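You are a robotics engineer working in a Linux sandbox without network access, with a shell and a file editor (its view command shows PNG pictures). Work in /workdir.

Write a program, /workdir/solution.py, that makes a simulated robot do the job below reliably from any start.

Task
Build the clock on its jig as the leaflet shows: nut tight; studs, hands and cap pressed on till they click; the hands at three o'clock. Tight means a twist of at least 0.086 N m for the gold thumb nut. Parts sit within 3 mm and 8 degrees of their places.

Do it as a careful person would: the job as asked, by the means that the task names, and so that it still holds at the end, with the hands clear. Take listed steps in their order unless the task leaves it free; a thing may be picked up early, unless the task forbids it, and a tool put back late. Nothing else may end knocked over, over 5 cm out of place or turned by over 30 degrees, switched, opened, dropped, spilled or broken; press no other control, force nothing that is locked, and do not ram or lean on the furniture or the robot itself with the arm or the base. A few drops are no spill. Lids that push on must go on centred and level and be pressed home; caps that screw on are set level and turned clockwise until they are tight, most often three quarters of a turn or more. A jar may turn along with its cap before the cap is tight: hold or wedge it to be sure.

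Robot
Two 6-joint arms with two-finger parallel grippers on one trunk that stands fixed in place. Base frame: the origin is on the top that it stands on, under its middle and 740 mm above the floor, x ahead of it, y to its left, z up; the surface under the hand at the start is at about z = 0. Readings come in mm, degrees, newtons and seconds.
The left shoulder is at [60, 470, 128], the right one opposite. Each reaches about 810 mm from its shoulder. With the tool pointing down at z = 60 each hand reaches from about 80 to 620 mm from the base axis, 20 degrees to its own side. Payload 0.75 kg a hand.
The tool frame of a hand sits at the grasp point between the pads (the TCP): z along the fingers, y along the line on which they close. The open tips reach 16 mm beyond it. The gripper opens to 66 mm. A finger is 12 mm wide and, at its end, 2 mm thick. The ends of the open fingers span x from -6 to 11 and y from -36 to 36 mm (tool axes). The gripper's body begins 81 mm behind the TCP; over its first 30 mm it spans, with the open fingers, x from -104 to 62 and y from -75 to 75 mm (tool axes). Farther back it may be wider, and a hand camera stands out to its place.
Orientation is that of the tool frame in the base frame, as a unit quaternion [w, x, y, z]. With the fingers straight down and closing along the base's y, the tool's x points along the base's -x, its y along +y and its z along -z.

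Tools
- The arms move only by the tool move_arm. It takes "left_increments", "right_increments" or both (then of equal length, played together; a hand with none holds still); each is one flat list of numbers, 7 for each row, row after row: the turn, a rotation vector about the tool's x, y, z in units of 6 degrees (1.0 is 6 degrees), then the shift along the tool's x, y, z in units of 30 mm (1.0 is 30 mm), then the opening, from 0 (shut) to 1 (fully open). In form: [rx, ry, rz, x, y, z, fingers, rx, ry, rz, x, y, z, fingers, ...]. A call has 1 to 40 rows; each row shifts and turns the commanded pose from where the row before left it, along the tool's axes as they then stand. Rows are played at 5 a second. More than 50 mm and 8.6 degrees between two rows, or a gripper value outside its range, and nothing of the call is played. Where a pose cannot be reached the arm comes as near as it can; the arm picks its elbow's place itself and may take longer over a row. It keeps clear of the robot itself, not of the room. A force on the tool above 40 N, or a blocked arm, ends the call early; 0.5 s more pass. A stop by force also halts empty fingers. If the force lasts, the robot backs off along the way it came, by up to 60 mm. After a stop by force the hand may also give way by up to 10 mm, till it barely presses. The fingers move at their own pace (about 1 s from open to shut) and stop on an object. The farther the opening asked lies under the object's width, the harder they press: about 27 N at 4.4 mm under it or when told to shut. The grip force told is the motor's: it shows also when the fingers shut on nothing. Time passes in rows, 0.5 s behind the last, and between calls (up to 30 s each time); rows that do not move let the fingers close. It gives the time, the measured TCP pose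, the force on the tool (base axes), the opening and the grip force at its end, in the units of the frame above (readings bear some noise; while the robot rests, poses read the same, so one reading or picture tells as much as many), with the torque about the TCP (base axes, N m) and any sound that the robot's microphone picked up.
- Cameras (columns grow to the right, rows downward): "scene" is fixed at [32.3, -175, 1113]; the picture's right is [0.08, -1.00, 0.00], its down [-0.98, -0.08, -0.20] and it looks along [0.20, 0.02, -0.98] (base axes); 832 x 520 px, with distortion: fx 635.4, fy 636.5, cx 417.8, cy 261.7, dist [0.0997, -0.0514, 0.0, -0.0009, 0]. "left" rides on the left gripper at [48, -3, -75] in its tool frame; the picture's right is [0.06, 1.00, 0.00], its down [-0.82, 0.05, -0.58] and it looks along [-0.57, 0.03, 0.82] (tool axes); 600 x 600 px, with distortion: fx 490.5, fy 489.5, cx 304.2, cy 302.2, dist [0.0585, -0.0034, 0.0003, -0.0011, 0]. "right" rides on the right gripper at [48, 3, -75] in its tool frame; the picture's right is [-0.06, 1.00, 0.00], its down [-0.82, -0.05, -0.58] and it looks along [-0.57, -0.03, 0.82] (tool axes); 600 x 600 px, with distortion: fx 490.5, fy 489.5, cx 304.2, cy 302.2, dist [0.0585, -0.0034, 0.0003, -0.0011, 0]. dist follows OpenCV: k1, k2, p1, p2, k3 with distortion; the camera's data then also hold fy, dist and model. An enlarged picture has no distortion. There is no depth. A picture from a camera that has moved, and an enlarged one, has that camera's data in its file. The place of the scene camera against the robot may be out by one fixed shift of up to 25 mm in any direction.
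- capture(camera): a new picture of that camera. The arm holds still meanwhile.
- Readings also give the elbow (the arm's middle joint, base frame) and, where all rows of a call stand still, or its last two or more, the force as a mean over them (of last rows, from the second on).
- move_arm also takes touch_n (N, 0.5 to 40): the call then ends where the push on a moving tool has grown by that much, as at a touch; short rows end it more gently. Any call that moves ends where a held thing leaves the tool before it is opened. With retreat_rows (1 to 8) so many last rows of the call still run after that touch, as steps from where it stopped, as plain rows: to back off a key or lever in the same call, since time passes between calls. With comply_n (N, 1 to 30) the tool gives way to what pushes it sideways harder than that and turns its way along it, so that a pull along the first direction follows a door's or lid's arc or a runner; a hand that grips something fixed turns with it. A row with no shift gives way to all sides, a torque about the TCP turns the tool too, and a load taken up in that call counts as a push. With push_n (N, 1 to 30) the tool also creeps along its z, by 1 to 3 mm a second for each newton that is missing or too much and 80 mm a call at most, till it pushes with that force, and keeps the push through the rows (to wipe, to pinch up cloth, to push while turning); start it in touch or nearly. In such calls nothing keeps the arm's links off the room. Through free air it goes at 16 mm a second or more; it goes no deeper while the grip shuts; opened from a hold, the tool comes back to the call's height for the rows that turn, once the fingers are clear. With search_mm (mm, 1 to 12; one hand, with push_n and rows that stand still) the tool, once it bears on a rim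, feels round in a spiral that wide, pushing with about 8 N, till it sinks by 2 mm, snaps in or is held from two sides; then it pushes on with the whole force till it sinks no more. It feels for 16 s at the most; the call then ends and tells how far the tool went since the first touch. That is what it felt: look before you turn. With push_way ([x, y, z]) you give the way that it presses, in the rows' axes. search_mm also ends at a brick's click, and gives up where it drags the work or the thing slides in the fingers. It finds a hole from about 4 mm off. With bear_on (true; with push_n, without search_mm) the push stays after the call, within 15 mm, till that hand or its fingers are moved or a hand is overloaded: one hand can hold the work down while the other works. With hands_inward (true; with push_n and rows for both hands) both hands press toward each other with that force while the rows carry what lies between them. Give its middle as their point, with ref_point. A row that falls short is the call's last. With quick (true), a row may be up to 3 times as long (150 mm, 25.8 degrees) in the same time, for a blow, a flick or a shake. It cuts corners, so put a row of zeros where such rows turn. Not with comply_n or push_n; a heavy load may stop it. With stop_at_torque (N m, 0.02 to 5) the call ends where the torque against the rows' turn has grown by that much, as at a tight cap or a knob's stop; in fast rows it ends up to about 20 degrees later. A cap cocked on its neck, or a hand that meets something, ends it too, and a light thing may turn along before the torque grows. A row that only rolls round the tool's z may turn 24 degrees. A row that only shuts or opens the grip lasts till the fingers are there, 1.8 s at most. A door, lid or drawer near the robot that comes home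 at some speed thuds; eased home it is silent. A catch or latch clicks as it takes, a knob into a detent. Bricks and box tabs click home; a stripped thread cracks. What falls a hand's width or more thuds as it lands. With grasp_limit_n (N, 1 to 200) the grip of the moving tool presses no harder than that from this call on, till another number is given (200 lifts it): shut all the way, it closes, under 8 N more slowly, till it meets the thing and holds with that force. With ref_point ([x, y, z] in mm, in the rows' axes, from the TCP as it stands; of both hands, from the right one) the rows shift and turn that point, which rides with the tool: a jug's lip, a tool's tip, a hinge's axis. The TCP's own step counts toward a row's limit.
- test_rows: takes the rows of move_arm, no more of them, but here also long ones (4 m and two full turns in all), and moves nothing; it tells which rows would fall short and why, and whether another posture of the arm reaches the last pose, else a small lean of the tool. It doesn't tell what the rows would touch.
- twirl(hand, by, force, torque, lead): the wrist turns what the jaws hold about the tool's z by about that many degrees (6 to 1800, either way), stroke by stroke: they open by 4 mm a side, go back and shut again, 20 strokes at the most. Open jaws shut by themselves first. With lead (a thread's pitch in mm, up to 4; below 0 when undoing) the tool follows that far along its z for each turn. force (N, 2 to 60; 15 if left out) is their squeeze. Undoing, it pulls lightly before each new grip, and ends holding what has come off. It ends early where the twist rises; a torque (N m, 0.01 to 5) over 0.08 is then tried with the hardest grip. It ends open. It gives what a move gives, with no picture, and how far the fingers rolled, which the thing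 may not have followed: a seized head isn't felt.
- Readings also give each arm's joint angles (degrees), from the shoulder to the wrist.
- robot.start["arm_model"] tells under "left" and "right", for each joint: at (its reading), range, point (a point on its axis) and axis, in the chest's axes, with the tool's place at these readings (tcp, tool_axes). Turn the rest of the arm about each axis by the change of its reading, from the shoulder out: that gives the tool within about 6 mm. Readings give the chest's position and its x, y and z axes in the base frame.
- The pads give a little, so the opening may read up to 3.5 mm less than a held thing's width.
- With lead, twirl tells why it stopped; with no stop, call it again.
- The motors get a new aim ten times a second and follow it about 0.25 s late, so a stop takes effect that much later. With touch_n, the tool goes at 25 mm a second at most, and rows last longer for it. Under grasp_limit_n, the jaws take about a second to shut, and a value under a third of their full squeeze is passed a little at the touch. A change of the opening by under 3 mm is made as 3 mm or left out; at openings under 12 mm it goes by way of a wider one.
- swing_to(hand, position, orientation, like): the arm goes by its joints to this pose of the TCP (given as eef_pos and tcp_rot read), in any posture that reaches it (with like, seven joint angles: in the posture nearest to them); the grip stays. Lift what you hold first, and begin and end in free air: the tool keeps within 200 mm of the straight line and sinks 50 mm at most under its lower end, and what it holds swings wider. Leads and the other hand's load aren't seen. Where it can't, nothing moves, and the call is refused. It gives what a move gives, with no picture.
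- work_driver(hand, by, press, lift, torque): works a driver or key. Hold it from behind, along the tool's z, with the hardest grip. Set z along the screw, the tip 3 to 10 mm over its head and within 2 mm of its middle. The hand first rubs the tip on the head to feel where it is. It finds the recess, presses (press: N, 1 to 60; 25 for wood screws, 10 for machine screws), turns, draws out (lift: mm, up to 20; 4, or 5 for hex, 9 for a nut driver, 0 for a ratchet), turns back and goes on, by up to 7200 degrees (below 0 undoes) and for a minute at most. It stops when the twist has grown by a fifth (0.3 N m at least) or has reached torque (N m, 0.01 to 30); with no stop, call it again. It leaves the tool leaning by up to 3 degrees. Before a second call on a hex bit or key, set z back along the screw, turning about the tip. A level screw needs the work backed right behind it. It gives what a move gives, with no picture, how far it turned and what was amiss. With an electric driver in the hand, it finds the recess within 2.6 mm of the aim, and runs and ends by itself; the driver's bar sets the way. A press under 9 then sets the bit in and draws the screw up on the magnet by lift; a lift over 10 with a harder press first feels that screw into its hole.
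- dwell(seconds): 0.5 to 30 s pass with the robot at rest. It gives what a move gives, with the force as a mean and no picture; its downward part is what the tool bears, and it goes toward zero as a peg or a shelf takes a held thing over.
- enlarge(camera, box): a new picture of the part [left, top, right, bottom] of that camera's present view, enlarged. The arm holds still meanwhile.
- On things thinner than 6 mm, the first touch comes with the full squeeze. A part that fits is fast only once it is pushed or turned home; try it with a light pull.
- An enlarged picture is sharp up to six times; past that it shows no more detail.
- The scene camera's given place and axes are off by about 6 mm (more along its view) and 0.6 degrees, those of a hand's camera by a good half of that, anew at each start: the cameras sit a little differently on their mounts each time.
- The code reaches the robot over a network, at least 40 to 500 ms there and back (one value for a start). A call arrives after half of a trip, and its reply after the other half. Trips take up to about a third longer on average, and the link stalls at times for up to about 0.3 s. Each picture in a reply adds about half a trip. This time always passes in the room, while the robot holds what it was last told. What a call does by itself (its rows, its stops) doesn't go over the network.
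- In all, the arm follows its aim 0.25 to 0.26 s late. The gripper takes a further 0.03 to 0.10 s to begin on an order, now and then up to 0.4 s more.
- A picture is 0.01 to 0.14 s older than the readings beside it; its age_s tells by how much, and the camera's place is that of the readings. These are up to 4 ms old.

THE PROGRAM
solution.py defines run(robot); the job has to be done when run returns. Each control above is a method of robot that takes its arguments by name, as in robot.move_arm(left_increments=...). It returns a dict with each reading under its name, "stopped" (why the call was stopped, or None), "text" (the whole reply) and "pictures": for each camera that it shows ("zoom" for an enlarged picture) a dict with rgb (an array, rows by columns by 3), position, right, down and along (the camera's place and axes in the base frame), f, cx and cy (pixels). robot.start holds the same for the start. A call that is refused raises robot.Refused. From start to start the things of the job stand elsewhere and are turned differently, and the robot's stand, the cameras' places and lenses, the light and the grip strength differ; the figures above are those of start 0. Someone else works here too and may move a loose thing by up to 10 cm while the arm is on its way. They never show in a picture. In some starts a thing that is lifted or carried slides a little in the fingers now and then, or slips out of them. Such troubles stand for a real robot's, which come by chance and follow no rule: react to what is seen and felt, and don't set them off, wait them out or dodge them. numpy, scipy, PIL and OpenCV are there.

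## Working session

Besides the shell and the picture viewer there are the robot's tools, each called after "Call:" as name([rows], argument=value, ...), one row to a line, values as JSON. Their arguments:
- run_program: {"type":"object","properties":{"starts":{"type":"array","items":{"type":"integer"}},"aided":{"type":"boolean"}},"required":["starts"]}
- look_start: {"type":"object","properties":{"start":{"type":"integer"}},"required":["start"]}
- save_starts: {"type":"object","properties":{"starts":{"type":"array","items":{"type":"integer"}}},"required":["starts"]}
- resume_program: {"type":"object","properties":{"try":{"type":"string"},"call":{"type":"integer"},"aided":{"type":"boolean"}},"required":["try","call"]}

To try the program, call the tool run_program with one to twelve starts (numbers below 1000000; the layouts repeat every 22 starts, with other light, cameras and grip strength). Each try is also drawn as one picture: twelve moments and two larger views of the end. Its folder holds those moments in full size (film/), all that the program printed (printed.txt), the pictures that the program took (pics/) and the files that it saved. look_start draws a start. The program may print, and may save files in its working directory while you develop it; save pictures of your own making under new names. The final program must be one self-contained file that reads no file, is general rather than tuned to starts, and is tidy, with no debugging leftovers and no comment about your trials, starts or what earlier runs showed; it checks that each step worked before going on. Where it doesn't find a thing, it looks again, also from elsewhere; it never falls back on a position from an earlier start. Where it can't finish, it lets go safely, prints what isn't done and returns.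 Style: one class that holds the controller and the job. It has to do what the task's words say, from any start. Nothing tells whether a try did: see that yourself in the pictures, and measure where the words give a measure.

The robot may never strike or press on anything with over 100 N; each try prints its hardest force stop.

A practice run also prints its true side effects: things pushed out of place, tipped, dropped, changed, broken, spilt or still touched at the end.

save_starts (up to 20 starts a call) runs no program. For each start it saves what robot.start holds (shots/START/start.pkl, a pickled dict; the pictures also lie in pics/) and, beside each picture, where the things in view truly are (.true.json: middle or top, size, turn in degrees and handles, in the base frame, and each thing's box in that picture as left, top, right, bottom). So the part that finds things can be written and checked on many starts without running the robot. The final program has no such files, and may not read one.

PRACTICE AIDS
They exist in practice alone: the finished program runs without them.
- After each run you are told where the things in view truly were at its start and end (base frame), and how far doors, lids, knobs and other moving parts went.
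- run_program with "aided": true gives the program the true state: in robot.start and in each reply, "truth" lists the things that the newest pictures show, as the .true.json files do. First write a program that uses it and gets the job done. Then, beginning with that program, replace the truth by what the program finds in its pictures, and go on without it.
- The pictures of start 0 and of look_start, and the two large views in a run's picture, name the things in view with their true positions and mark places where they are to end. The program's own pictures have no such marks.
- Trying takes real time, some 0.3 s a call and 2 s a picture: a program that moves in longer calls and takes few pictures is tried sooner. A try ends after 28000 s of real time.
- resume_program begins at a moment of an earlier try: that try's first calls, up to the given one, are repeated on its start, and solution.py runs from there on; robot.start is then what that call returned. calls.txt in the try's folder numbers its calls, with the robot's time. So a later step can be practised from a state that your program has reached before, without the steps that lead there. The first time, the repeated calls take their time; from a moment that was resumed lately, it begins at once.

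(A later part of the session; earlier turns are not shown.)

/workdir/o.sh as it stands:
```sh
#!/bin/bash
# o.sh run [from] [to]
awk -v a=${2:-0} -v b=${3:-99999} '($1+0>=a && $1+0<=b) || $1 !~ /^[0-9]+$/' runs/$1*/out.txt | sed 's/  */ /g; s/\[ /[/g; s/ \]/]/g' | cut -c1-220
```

```bash
cd /workdir && cat src/d_control.py
```

```text
# -------------------------------------------------------------------------------------- the job

class Unfinished(Exception):
    """A step of the job could not be done."""


class Mishap(Exception):
    """Something went wrong that another attempt may put right."""


class ClockBuilder:
    """The controller and the job."""

    def __init__(self, robot):
        self.robot, self.reply = robot, robot.start
        self.right, self.left = self.new_arm("right", 1), self.new_arm("left", -1)
        doubts = {"right": ARM_DOUBT, "left": ARM_DOUBT, "scene": np.array([15, 15, 18, 0.6, 0.6, 0.6]),
                  **{name: np.zeros(6) for name in THINGS}}
        ends = np.cumsum([len(doubt) for doubt in doubts.values()])
        self.slots = {name: np.arange(end - len(doubt), end) for (name, doubt), end in zip(doubts.items(), ends)}
        self.errors = np.zeros(ends[-1])
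        self.covariance = spread(*np.concatenate(list(doubts.values())))
        self.anchors = {}
        self.scene = self.scene_view(robot.start["pictures"]["scene"])
        self.parts = [SimpleNamespace(name=name, on="mat", pose=pose(rz(yaw), place), doubt=1, placed=False, tried=[], turned=0)
                      for name, place, yaw in POCKETS]
        self.stand = None       # the middle of the dial's stand
        self.leaflet = None     # its pose, from the middle of the jig
        self.busy = None        # the big thing that is being handled, which is no obstacle
        self.built = []
        self.sounds = []

    def new_arm(self, name, side):
        arm = SimpleNamespace(name=name, side=side, opening=OPEN, lag=np.zeros((2, 6)), adrift=False, load=None)
        arm.command = self.reading(arm)
        arm.lens = inv(arm.command) @ new_view(self.reply["pictures"][name]).camera
        arm.lens_doubt = spread(3, 3, 3.5, 0.45, 0.45, 0.45)
        return arm

    # ---------------------------------------------------------------------------------- readings

    def call(self, control, **arguments):
        reply = getattr(self.robot, control)(**arguments)
        self.reply = {**self.reply, **reply}
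        self.sounds += re.findall("snap|click|pop|crack", str(reply.get("heard")))
        return reply

    def reading(self, arm):
        w, x, y, z = self.reply[arm.name + "_tcp_rot"]
        return pose(Rotation.from_quat((x, y, z, w)).as_matrix(), self.reply[arm.name + "_eef_pos"])

    def angles(self, arm):
        """The joint angles, made finer by the tool's reading."""
        q = np.delete(self.reply[arm.name + "_joint angles"], 2)
        J = jacobian(q, arm.side)
        return q + np.linalg.solve(J.T @ J + np.eye(6), J.T @ gap(self.reading(arm), links(q, arm.side)[-1]))

    def width(self, arm):
        return self.reply[arm.name + "_gripper_width"]

    def tool(self, arm):
        """Where the tool truly is."""
        return nudge(self.reading(arm), arm_error(self.angles(arm), arm.side, self.errors[self.slots[arm.name]]))

    def as_read(self, arm, T):
        """About where the tool is read when it truly is at T."""
        return nudge(T, -arm_error(posture(T, arm.side), arm.side, self.errors[self.slots[arm.name]]))

    def angles_for(self, arm, T, near=np.zeros(6)):
        """What the joints read when the tool truly is at T."""
        q = posture(T, arm.side, near)
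        for _ in range(3):
            q = posture(nudge(T, -arm_error(q, arm.side, self.errors[self.slots[arm.name]])), arm.side, q)
        return np.clip(q, JOINT_RANGE[:, 0] + 2, JOINT_RANGE[:, 1] - 2)

    # ------------------------------------------------------------------------------------ moving

    def play(self, arm, path, opening=None, learn=0.5, **options):
        """Leads the joints along a path.  The commands run ahead by what the joints trail them, and what is
        left over at the end is learnt for each way of each joint."""
        arm.opening = arm.opening if opening is None else opening
        start = last = self.angles(arm)
        rows = []
        for q in path:
            way = np.clip((q - last) / 0.05, -1, 1)
            shares = np.array([1 + way, 1 - way]) / 2
            aim, last = links(q + trail(q, arm.side, way) + (shares * arm.lag).sum(0), arm.side)[-1], q
            step = gap(aim, arm.command)
            count = int(max(norm(step[:3]) / 49, norm(step[3:]) / 8.5)) + 1
            for _ in range(count):
                axes = arm.command[:3, :3].T
                rows.append(np.r_[axes @ step[3:] / count / 6, axes @ step[:3] / count / 30, arm.opening / OPEN])
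                arm.command = nudge(arm.command, step / count)
        stopped = False
        while rows and not stopped:
            self.call("move_arm", **{arm.name + "_increments": np.ravel(rows[:40]).tolist()}, **options)
            stopped, rows = bool(self.reply["stopped"]) or "out of reach" in self.reply["text"], rows[40:]
        q = self.angles(arm)
        arm.lag *= np.exp(-abs(q - start)[:3].max() / 60)
        if stopped:
            self.halted(arm)
        else:
            arm.lag += learn * shares * np.clip(last - q, -0.5, 0.5)
        self.loosen(arm, q - start)
        self.check_grip(arm)
        return not stopped

    def halted(self, arm):
        """After a stop the arm is held where it is, by a command that is only roughly known."""
        q = self.angles(arm)
        down = np.sign(trail(q, arm.side, 0))
        arm.command, arm.adrift = links(q + down * np.maximum(down * trail(q, arm.side, -down), 0), arm.side)[-1], True

    def check_grip(self, arm):
        if arm.load and self.width(arm) < 0.5 * arm.load.width:
            arm.load = None
            raise Mishap("it slipped out of the fingers")

    def loosen(self, arm, turned):
        """What is known of the joints' play fades as they turn."""
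        slots = self.slots[arm.name][-6:]
        kept = np.exp(-(abs(turned) + 0.2 * abs(turned).max()) / 30)
        self.errors[slots] *= kept
        self.covariance[slots] *= kept[:, None]
        self.covariance[:, slots] *= kept
        self.covariance[slots, slots] += (1 - kept ** 2) * PLAY ** 2

    def straight(self, arm, start, goal, near, pace):
        step = gap(goal, start)
        count = int(max(norm(step[:3]) / pace, norm(step[3:]) / min(pace / 2, 7.5))) + 1
        path = [near]
        for k in range(count):
            path.append(self.angles_for(arm, nudge(start, step * (k + 1) / count), path[-1]))
        return path[1:]

    def move(self, arm, goal, pace=15, **options):
        """Moves in a straight line, by pace mm a row."""
        return self.play(arm, self.straight(arm, self.tool(arm), goal, self.angles(arm), pace), **options)

    def settle(self, arm, goal, within=0.5, tries=6):
        """Corrects the tool's place by the first three joints till it is within a distance of the goal."""
        for _ in range(tries):
            off, q = tips_of(goal) - tips_of(self.tool(arm)), self.angles(arm)
            if norm(gap(goal, self.tool(arm))[3:]) > 1.2 or norm(off) > 8:
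                self.move(arm, goal, 8)
            elif norm(off * (1, 1, 0.6)) > within:
                self.play(arm, [q + np.r_[np.linalg.solve(jacobian(q, arm.side)[:3, :3], off), 0, 0, 0]])
            else:
                break

    def swing(self, arm, goal):
        """Goes to a pose given outright, after which the commanded pose is known."""
        x, y, z, w = Rotation.from_matrix(goal[:3, :3]).as_quat()
        like = np.insert(posture(goal, arm.side, self.angles(arm)), 2, 0)
        try:
            self.call("swing_to", hand=arm.name, position=goal[:3, 3].tolist(), orientation=[w, x, y, z], like=like.tolist())
        except self.robot.Refused:
            return
        arm.command, arm.adrift = goal, False
        if self.reply["stopped"]:
            self.halted(arm)

    def fingers(self, arm, opening, **options):
        arm.opening = opening
        self.call("move_arm", **{arm.name + "_increments": [0] * 6 + [opening / OPEN]}, **options)
        return self.width(arm)

    def travel(self, arm, goal, height=105, opening=None, pace=40):
        """Goes up till the fingers are above a height, across by the joints, and down."""
        width = max(self.width(arm), opening or 0)
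        for _ in range(3):
            start, q = self.tool(arm), self.angles(arm)
            routes = []
            for extra, bow in ((0, 0), (30, 0), (70, 0), (30, 10), (130, 0), (70, 22)):
                up, over = (self.aloft(arm, T, height + extra - lowest(T, width)) for T in (start, goal))
                first, last = self.angles_for(arm, up, q), self.angles_for(arm, over, posture(goal, arm.side))
                across = self.sweep(arm, first, last, bow, height + extra, width, pace)
                ends = min(self.room(arm, first), self.room(arm, last), 15)
                routes.append((min(self.room(arm, at) for at in across) - ends, up, across, over))
                if routes[-1][0] > -3:
                    break
            _, up, across, over = max(routes, key=lambda route: route[0])
            rise = self.straight(arm, start, up, q, 0.7 * pace) if up[2, 3] > start[2, 3] + 1 else []
            if arm.adrift:
                self.play(arm, rise or [q], learn=0)
                self.swing(arm, arm.command)
                rise = []
            if self.play(arm, rise + across + self.straight(arm, over, goal, across[-1], 0.5 * pace), opening, 0):
                return
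            height = lowest(self.tool(arm), width) + 30
        raise Unfinished("the %s arm was stopped on its way" % arm.name)

    def aloft(self, arm, T, rise):
        """The tool raised, and also farther out where it would come too near the arm's foot."""
        def lifted(slant, rise):
            return shift(*rz(heading(T[:3, 3] - shoulder(arm.side))) @ (slant, 0, 1) * max(rise, 0)) @ T

        return lifted(max((0, 0.3, 0.6), key=lambda slant: min(
            self.ease(arm, lifted(slant, rise)), 3 * from_foot(self.as_read(arm, lifted(slant, 20)), arm.side), 15)), rise)

    def sweep(self, arm, first, last, bow, level, width, pace):
        """Rows from one posture to another along which the fingers stay above a level, and the shoulder
        draws the arm up by the angle bow."""
        fine = np.linspace(first, last, 21)
        tools = [links(q, arm.side)[-1] for q in fine]
        steps = np.array([gap(A, B) for A, B in zip(tools[1:], tools)])
        rows = np.r_[0, np.cumsum(np.max([norm(steps[:, :3], axis=1) / pace, norm(steps[:, 3:], axis=1) / 7.7,
                                          np.full(20, abs(last - first).max() / 20 / 10)], 0))]
        level = min(level, lowest(tools[0], width), lowest(tools[-1], width))
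        path = []
        for share in np.interp(np.linspace(0, rows[-1], int(rows[-1]) + 2)[1:], rows, np.linspace(0, 1, 21)):
            q = first + share * (last - first) - (0, bow * np.sin(np.pi * share), 0, 0, 0, 0)
            q[1] += max(level - lowest(links(q, arm.side)[-1], width), 0) / min(jacobian(q, arm.side)[2, 1], -2)
            path.append(q)
        return path

    def from_backdrop(self, points):
        """Distances from the walls, from the leaflet and from the one that belongs to the next kit on the bench."""
        points = points - self.where("jig")[:3, 3]
        distances = [points[:, 1] + 402, 380 - points[:, 0]]
        for leaflet in (self.leaflet, shift(185, 705)):
            x, y, z = apply(inv(leaflet), points).T
            distances.append(np.max([0.5 * z - 0.87 * x, abs(y) - 210, z - 265], 0) - 14)
        return np.min(distances, 0)

    def room(self, arm, q):
        """The least distance of the arm from the things around it and from the ends of its joints."""
        true = q + self.errors[self.slots[arm.name][:6]]
        at, radii = arm_balls(true, arm.side)
        jig, dial, movement = (self.where(name)[:3, 3] for name in ("jig", "dial", "movement"))
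        other = self.left if arm is self.right else self.right
        distances = [at[:, 2] + 3, self.from_backdrop(at), from_block(at, shift(jig[0], jig[1] + 600), 165, 255, 18),
                     from_post(at, np.zeros(2), 22, 2000), from_post(at, np.zeros(2), 50, 70),
                     from_post(at, jig, 88, 54), from_post(at, jig, 4, 86), from_block(at, self.where("jig"), 95, 95, 8),
                     from_block(at, self.where("mat"), 145, 100, 28), from_post(at, self.stand, 36, STAND_Z + 2),
                     from_post(at, shoulder(other.side), 105, 450)]
        if self.busy != "dial":
            distances.append(from_post(at, dial, DIAL_R, dial[2] + DIAL_H))
        if self.busy != "movement":
            distances += [from_post(at, movement, 45, movement[2] + CASE_H), from_post(at, movement, 4, movement[2] + SHAFT_TOP)]
        return min((np.min(distances, 0) - radii).min(), self.from_backdrop(apply(links(true, arm.side)[-1], FINGERS[:, :3])).min(),
                   from_itself(q, arm.side), 2 * np.minimum(q - JOINT_RANGE[:, 0], JOINT_RANGE[:, 1] - q).min())

    def ease(self, arm, *tools):
        """How well the arm can take these tool poses; below 0 it can't."""
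        postures = [posture(self.as_read(arm, T), arm.side) for T in tools]
        return min(min(self.room(arm, q), 2 * (abs(q[4]) - 8), q[2] - 32, 25) for q in postures)

    # ------------------------------------------------------------------------------------ seeing

    def where(self, name, errors=None):
        return nudge(self.anchors[name], (self.errors if errors is None else errors)[self.slots[name]])

    def believe(self, name, T, *doubts):
        """Forgets where a thing was, and takes it to be near T."""
        slots = self.slots[name]
        self.anchors[name], self.errors[slots] = T, 0
        self.covariance[slots], self.covariance[:, slots] = 0, 0
        self.doubt(name, *doubts)

    def doubt(self, name, *doubts):
        self.covariance[np.ix_(self.slots[name], self.slots[name])] += spread(*doubts)

    def mounted(self, picture, source, mount):
        view = new_view(picture)
        given = view.camera
        view.source, view.mount = source, lambda errors: mount(given, errors[self.slots[source]])
        view.camera = view.mount(self.errors)
        return view

    def scene_view(self, picture):
        return self.mounted(picture, "scene", nudge)

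    def overlook(self, point=None, radius=0):
        """A picture of the scene camera: all of it, or enlarged around a point."""
        if point is None:
            return self.scene_view(self.call("capture", camera="scene")["pictures"]["scene"])
        seen = apply(inv(self.scene.mount(self.errors)), point)
        size = np.array(self.scene.hidden.shape[::-1])
        half = size * np.clip(radius * self.scene.focal[0] / seen[2] / size[1], 1 / 12, 1 / 2)
        middle = np.clip(pixels(self.scene, seen), half, size - half)
        box = [int(round(edge)) for edge in np.r_[middle - half, middle + half]]
        return self.scene_view(self.call("enlarge", camera="scene", box=box)["pictures"]["zoom"])

    def look(self, arm):
        """A picture of the hand's camera, with the fingers left out."""
        reading, q, lens = self.reading(arm), self.angles(arm), arm.lens
        view = self.mounted(self.call("capture", camera=arm.name)["pictures"][arm.name], arm.name,
                            lambda _, errors: nudge(reading, arm_error(q, arm.side, errors)) @ lens)
        for side in (1, -1):
            hide(view, apply(inv(lens), finger_corners(self.width(arm), side)))
        if arm.load and arm.load.hulls:
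            self.check_load(arm, view)
        return view

    def check_load(self, arm, view):
        """Finds how the held thing lies in the fingers, and leaves it out of the view."""
        def fitted(roll, shifts, tilts, rolls):
            prior = spread(shifts, 0.25, shifts / 2, 0.3, 0, 0.3) + np.outer(tilt, tilt) * tilts ** 2 + np.outer(spin, spin) * rolls ** 2
            return fit_pose(view, load.shape, load.pose @ pose(rz(roll)), prior)

        load, view.camera = arm.load, arm.lens
        tilt = np.r_[np.radians(np.cross((0, 1, 0), load.pose[:3, 3] - (0, 0, TIP - 3))), 0, 1, 0]
        spin = np.r_[0, 0, 0, load.pose[:3, 2]] * load.turns
        best = still = fitted(0, 0.35, 1, 1.5)
        for roll in (0, 16, -16, 32, -32, 48, -48) if load.turns else (0,):
            if best.match > (0.73 if roll else 0.85):
                break
            slid = fitted(roll, 2.5, 6 if load.turns else 1.5, 5)
            if slid.match > max(still.match + 0.15, best.match, 0.55):
                best = slid
        say('  load m%.2f' % still.match, still.step.round(1), 'm%.2f' % best.match, gap(best.pose, load.pose).round(1), roll, 'SLID' * (best is not still))
        if best.match > 0.5:
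            load.pose = best.pose
        for hull in load.hulls:
            hide(view, apply(inv(arm.lens) @ load.pose, hull))
        view.camera = view.mount(self.errors)

    def observe(self, view, name, least=0.45):
        """Fits a thing to a view and learns from the fit where it is and how the camera's carrier errs."""
        def seen(errors):
            return inv(view.mount(errors)) @ self.where(name, errors)

        def fitted(covariance):
            prior = (rates @ covariance @ rates.T + spread(0.12, 0.12, 0.12, 0.15, 0.15, 0.1)
                     + 0.003 ** 2 * np.outer(*[np.r_[guess[:3, 3], 0, 0, 0]] * 2))
            return align(view, self.shape_of(name), lambda step: nudge(guess, step), prior), prior

        guess, rates = seen(self.errors), np.zeros((6, len(self.errors)))
        for slot in np.r_[self.slots[view.source], self.slots[name]]:
            rates[:, slot] = gap(seen(self.errors + 0.01 * (np.arange(len(self.errors)) == slot)), guess) / 0.01
        fit, prior = fitted(self.covariance)
        if view.source != "scene" and (fit.match < 0.6 or fit.surprise > 5):    # the arm may err more than was thought
            wider = self.covariance.copy()
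            wider[np.ix_(*[self.slots[view.source]] * 2)] += spread(*0.3 * ARM_DOUBT)
            second = fitted(wider)
            if second[0].on_edge.sum() > 30 and second[0].match > (0.7 if fit.surprise > 5 else max(0.65, fit.match + 0.2)):
                say('WIDER', fit.match, fit.surprise)
                (fit, prior), self.covariance = second, wider
        if fit.match < least or fit.surprise > 7:
            return False
        gain = self.covariance @ rates.T @ inv(prior)
        change = gain @ fit.step
        self.errors += gain @ (gap(nudge(guess, fit.step), seen(self.errors + change)) + rates @ change)
        self.covariance -= gain @ (prior - fit.covariance) @ gain.T
        self.covariance = (self.covariance + self.covariance.T) / 2
        view.camera = view.mount(self.errors)
        return True

    def calibrate(self, arm):
        """Finds where the hand's camera sits from how the fingers show in it."""
        for opening in (OPEN, 14, 36):
            width = self.fingers(arm, opening)
            view = new_view(self.call("capture", camera=arm.name)["pictures"][arm.name])
            fit = align(view, lambda eye: finger_outline(width), lambda step: inv(nudge(arm.lens, step)), arm.lens_doubt)
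            if fit.match > 0.5:
                arm.lens, arm.lens_doubt = nudge(arm.lens, fit.step), fit.covariance + spread(0.1, 0.1, 0.3, 0, 0, 0)
```

```bash
cd /workdir && sed -n 298,415p src/e_job.py
```

```text
        def grip(out, up):
            dial = self.where("dial") @ shift(*rz(side) @ (out, 0, up)) @ self.tipped(side, 16, 25)
            return dial @ self.rim_grip(side, roll)

        self.travel(arm, grip(40, 45), opening=OPEN)
        for out, up in ((35, 12), (28, -4)):
            if not self.observe(self.look(arm), "dial"):
                raise Mishap("it is not where it was")
            self.move(arm, grip(out, up), 7)
        self.move(arm, grip(0, -4), 6)
        self.move(arm, grip(0, 0), 1, opening=0, learn=0)
        self.grasp(arm, self.tool(arm) @ inv(self.rim_grip(side, roll)), DIAL_H, dial_shape, [], True)
        self.move(arm, raised(self.tool(arm), 55), 8)
        self.see_dial(arm)
        self.bring(arm, pose(self.carried(arm)[:3, :3], (*self.carried(arm)[:2, 3], 112)) @ self.tipped(side, -10, 0), 10)

    def see_dial(self, arm):
        """Finds how the held dial lies in the fingers."""
        self.believe("dial", self.carried(arm), 3, 3, 3, 3, 3, 3)
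        if not self.closer("dial"):
            self.doubt("dial", 15, 15, 0, 0, 0, 8)
            self.closer("dial")
        say('  dial in hand', gap(inv(self.tool(arm)) @ self.where("dial"), arm.load.pose))
        arm.load.pose = inv(self.tool(arm)) @ self.where("dial")

    def thread_dial(self, arm, side):
        """Lowers the dial over the shaft as far as the hand can go, with its notch above the pin."""
        def over(height, angle):
            middle = self.where("movement")[:2, 3] + (rz(137 * tries) @ (1.5 * np.sqrt(max(tries - 1, 0)), 0, 0))[:2]
            return pose(self.where("jig")[:3, :3], (*middle, height)) @ self.tipped(side, angle, 0)

        def sinks_to(height, angle):
            self.bring(arm, over(height, angle), 3, learn=0.5 * (height > 80))
            self.see_dial(arm)
            return self.carried(arm)[2, 3] < height + 6

        for tries in range(8):
            self.bring(arm, over(108, 5), 6 if tries else 20)
            self.see_dial(arm)
            if all(sinks_to(*stage) for stage in ((97, 5), (91, 5), (82, 5), (74, 5), (67, 6), (63, 6.3), (60, 6.7))):
                break
        for _ in range(2):
            if (abs(gap(self.carried(arm), over(59, 6.7)))[[2, 5]] > (3, 0.4)).any():
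                sinks_to(59.5, 6.7)

    def dial_is_home(self):
        if not self.closer("dial"):
            raise Mishap("it is not on the jig")
        off = gap(self.where("dial"), raised(self.where("jig"), DIAL_Z))
        say('DIAL', off)
        if norm(off[:2]) > 8:
            raise Mishap("it is not on the shaft")
        return tilt_of(self.where("dial")) < 1.5 and abs(off[5]) < 2

    def turn_dial(self, arm, beyond):
        """Turns the notch onto the pin, with a corner of the shut fingers set into a stud's hole."""
        def corner(option, height, angle=0):
            hour, yaw, lean = option
            return tool_at(apply(self.where("dial") @ pose(rz(angle)), hole_place(hour) + (0, 0, height)), yaw, lean) @ shift(x=-5)

        best = max(itertools.product((3, 6, 9), range(-180, 180, 30), [-40]),
                   key=lambda option: self.ease(arm, corner(option, 0)) - abs(wrap(option[1] + 30 * option[0] - 180)) / 40)
        say('plan turn', best)
        self.travel(arm, corner(best, 25), opening=0)
        for height in (10, 3, -4.5):
            self.see_work(arm, "dial")
            self.move(arm, corner(best, height), 3, learn=0.5 * (height > 0))
        angle = wrap(yaw_of(self.where("jig")) - yaw_of(self.where("dial")))
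        self.move(arm, corner(best, -6, angle + np.sign(angle) * beyond), 0.7, learn=0)
        self.release(arm, 0)
        self.move(arm, raised(self.tool(arm), 20), 5, learn=0)

    def lay_dial(self):
        self.busy = "dial"
        if norm(self.where("dial")[:2, 3] - self.nest()[:2, 3]) > 8:
            arm, side, roll = self.plan_dial()
            if arm is self.left:
                self.travel(self.right, tool_at((330, -430, 170), 10))
            self.take_dial(arm, side, roll)
            self.thread_dial(arm, side)
            self.release(arm, 12)
            for opening in (22, 38, OPEN):
                self.fingers(arm, opening)
            self.move(arm, shift(*rz(side) @ (45, 0, 0)) @ self.tool(arm), 7)
            self.park(arm)
        for beyond in (3, 4.5, 6, 3.5, None):
            self.believe("dial", raised(self.where("jig"), DIAL_Z), 2, 2, 3, 3, 3, 4)
            if self.dial_is_home():
                return
            if beyond:
                self.turn_dial(self.right, beyond)
                self.park(self.right)
        raise Mishap("its notch is not on the pin")

    # ------------------------------------------------------------------------------- small parts

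    def place_of(self, part):
        return self.where(part.on) @ part.pose

    def ground(self, point):
        """The big thing that is nearest to a point, and the height of what lies under the point."""
        flat = np.array([(point[0], point[1], 0)])
        dial = self.where("dial")[:3, 3]
        things = (("dial", from_post(flat, dial, DIAL_R, 1)[0], dial[2] + DIAL_H),
                  ("mat", from_block(flat, self.where("mat"), 145, 100, 1)[0], MAT_Z),
                  ("jig", from_block(flat, self.where("jig"), 95, 95, 1)[0], JIG_Z))
        name, distance, height = min(things, key=lambda thing: max(thing[1], 0))
        return name, height * (distance <= 0)

    def sights(self, point):
        """Pictures in which to seek a part that was last at a point, each with the place that it shows."""
        places = [point] + sorted((np.array([x, y, 0]) for x in (170, 390) for y in (-450, -230, -10)), key=lambda at: norm(at - point))
        for place in places:
            yield self.overlook((*place[:2], MAT_Z), 135), place
        for place, yaw in itertools.product(places[:3], (0, 110)):
            lookout = backed(tool_at((*place[:2], MAT_Z), yaw), 160)
            if self.ease(self.right, lookout) > 0:
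                self.travel(self.right, lookout, opening=OPEN)
```

```bash
cd /workdir && python3 fits.py 042_start107 4 400 r378:240,160,360,330 r380:240,160,360,330 r382:240,160,360,330 r398:240,160,360,330 378:240,160,360,330 380:240,160,360,330 382:240,160,360,330 398:240,160,360,330
```

```text
(no output)
```

View /workdir/v/a.png

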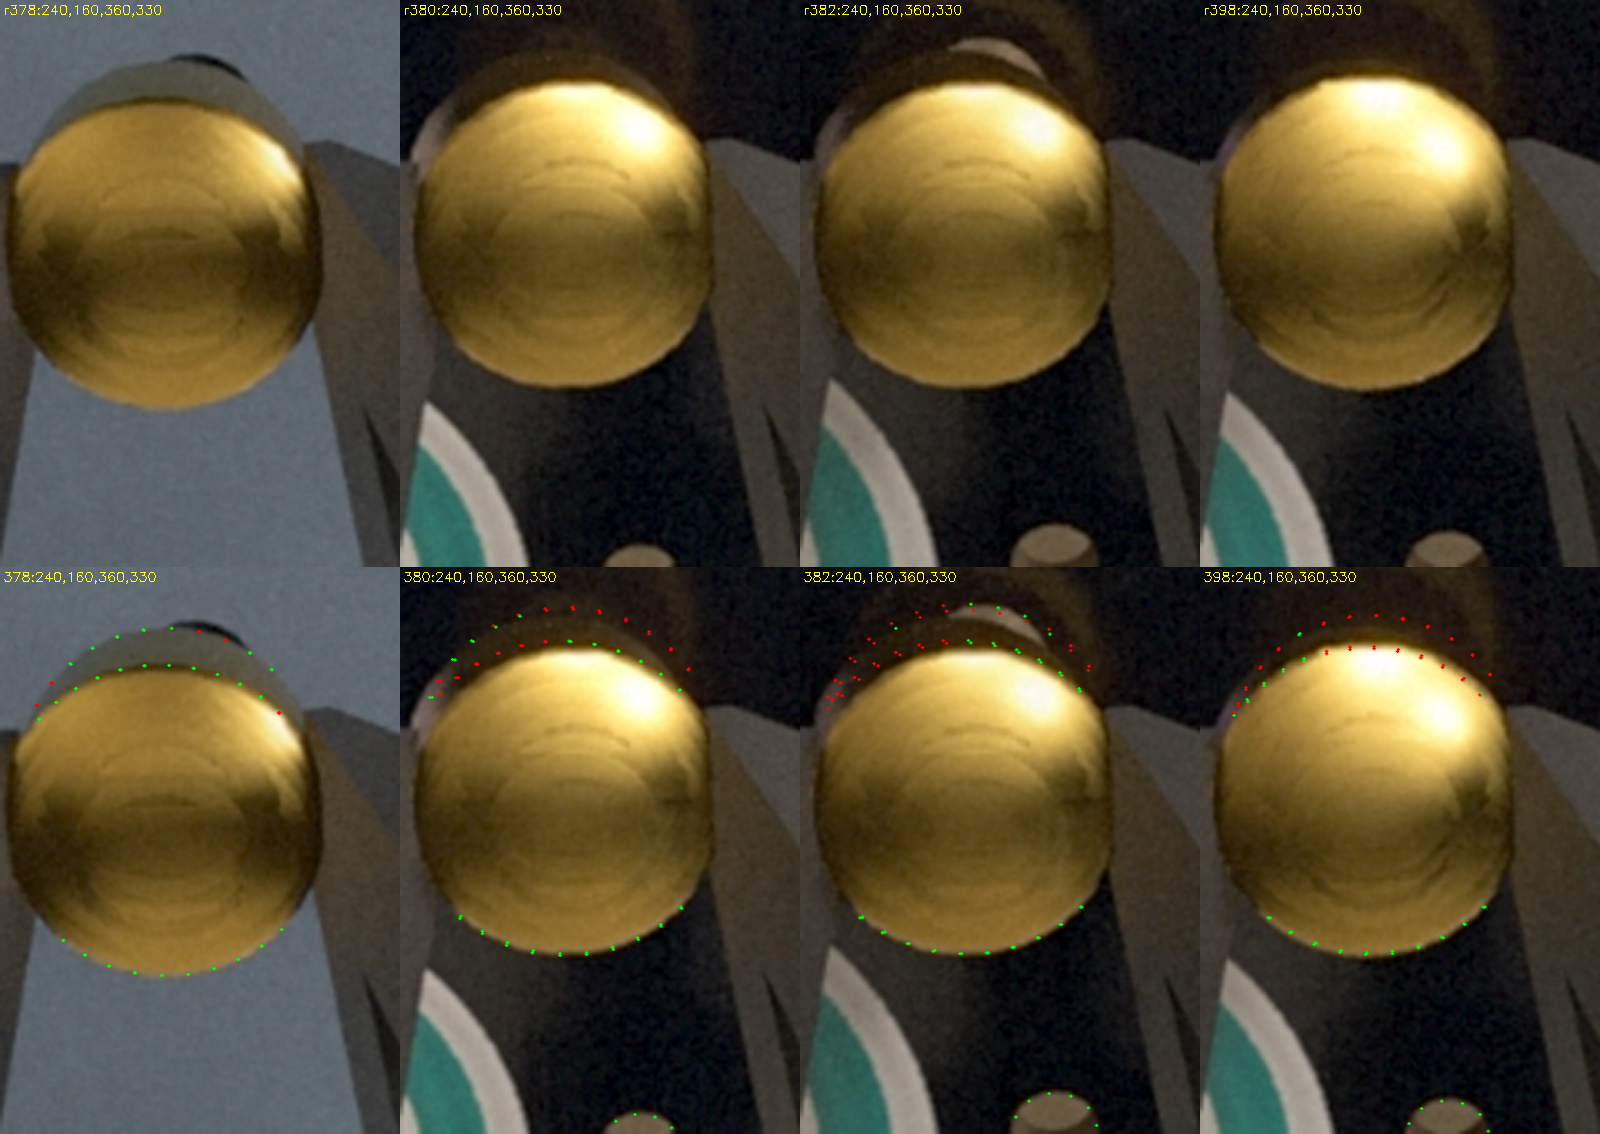

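```bash
cd /workdir && ./o.sh 042_start107 400 480 | grep -E "off|load|MISHAP|fingers|put_back" | cut -c1-150
```

```text
401 off [-1.2 0.9 4.6] 2 0
402 off [-1.5 1. 4.4] 2 0
403 off [-1.7 1.4 4.4] 2 1
404 off [-3.2 1.7 3.4] 2 2
406 load m0.38 [0.3 0.2 0. 0. -0.7 0.] m0.66 [0.6 0.3 -1.6 0. -2.4 0.] 0 SLID
409 off [0.3 0.7 6.8] 3 0
410 off [0.3 0.8 6.8] 3 1
411 off [-1.5 0.5 5.8] 3 2
413 load m0.66 [0.1 0. 0.1 -0. 0.2 -0.] m0.66 [0.1 0. 0.1 -0. 0.2 -0.] 0 
416 off [-0.2 -0.1 6.6] 4 0
417 off [-0.3 -0. 6.6] 4 1
418 off [-2.3 -1.1 5.7] 4 2
419 off [-2.4 -1. 5.7] 4 0
420 off [-3.2 -0.5 4.8] 4 1
421 off [-3. -0.7 4.9] 4 2
423 load m0.41 [-0.4 -0. -0. -0. -0.2 -0.] m0.41 [-0.4 -0. -0. -0. -0.2 -0.] 0 
429 off [0.9 -0.7 4.7] 5 0
430 off [0.9 -0.5 4.6] 5 1
431 off [-0. -1.2 4.4] 5 2
432 off [-0.1 -1.1 4.2] 5 0
433 off [0. -1. 4.3] 5 1
434 off [-0.1 -1.3 4.3] 5 2
436 load m0.41 [-0.4 0. -0. -0. 0.2 -0.] m0.41 [-0.4 0. -0. -0. 0.2 -0.] 0 
439 off [0.2 0.6 4.5] 6 0
440 off [0.2 0.7 4.4] 6 1
441 off [-1.1 -0.3 4.2] 6 2
443 load m0.43 [-0.4 -0. -0. -0. 0.2 -0.] m0.43 [-0.4 -0. -0. -0. 0.2 -0.] 0 
449 off [-0.4 -0.8 4.5] 7 0
450 off [-0.3 -0.8 4.1] 7 0
451 off [-0.2 -0.6 4.] 7 1
452 off [-1.3 -1.5 4.1] 7 2
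454 load m0.51 [-0.6 -0. -0. -0. -0.2 -0.] m0.51 [-0.6 -0. -0. -0. -0.2 -0.] 0 
457 off [1.2 0.3 4.2] 8 0
458 off [1.2 0.4 4.1] 8 0
459 off [1. 0.6 3.8] 8 1
460 off [0.3 -0.2 3.7] 8 2
462 795s travel/put_back r n14 tips [191.1 -409.8 43.5] err [0.8 -0.1 2.6] 0.2 F [2 1 5] w 16.5
463 796s bring/put_back r n4 tips [189.9 -410.7 33.2] err [-0.4 -1. 1.5] 0.3 F [3 0 4] w 16.5
464 797s bring/put_back r n2 tips [190.2 -410.6 28.6] err [-0.1 -0.8 0.8] 0.3 F [2 0 5] w 16.5
465 798s bring/put_back r n2 tips [191.2 -410.2 23.9] err [1. -0.5 0.1] 0.1 F [0 0 5] w 16.5
466 800s bring/put_back r n3 tips [190.9 -410.2 18.3] err [0.6 -0.3 2.6] 0.3 F [0 -2 19] w 16.5
467 801s release/put_back r n1 tips [190.9 -410.1 18.4] err [0. 0.1 0.1] 0.1 F [0 1 -4] w 16.5
468 fingers 32.5 -> 32.3 0.0
469 804s put_back/fit_part r n6 tips [199. -409.8 59.] err [0.5 -1.3 1.] 0.3 F [0 0 -7] w 32.3
469 MISHAP gold stud it doesn't go on
475 MISHAP gold stud it is not where it was
```

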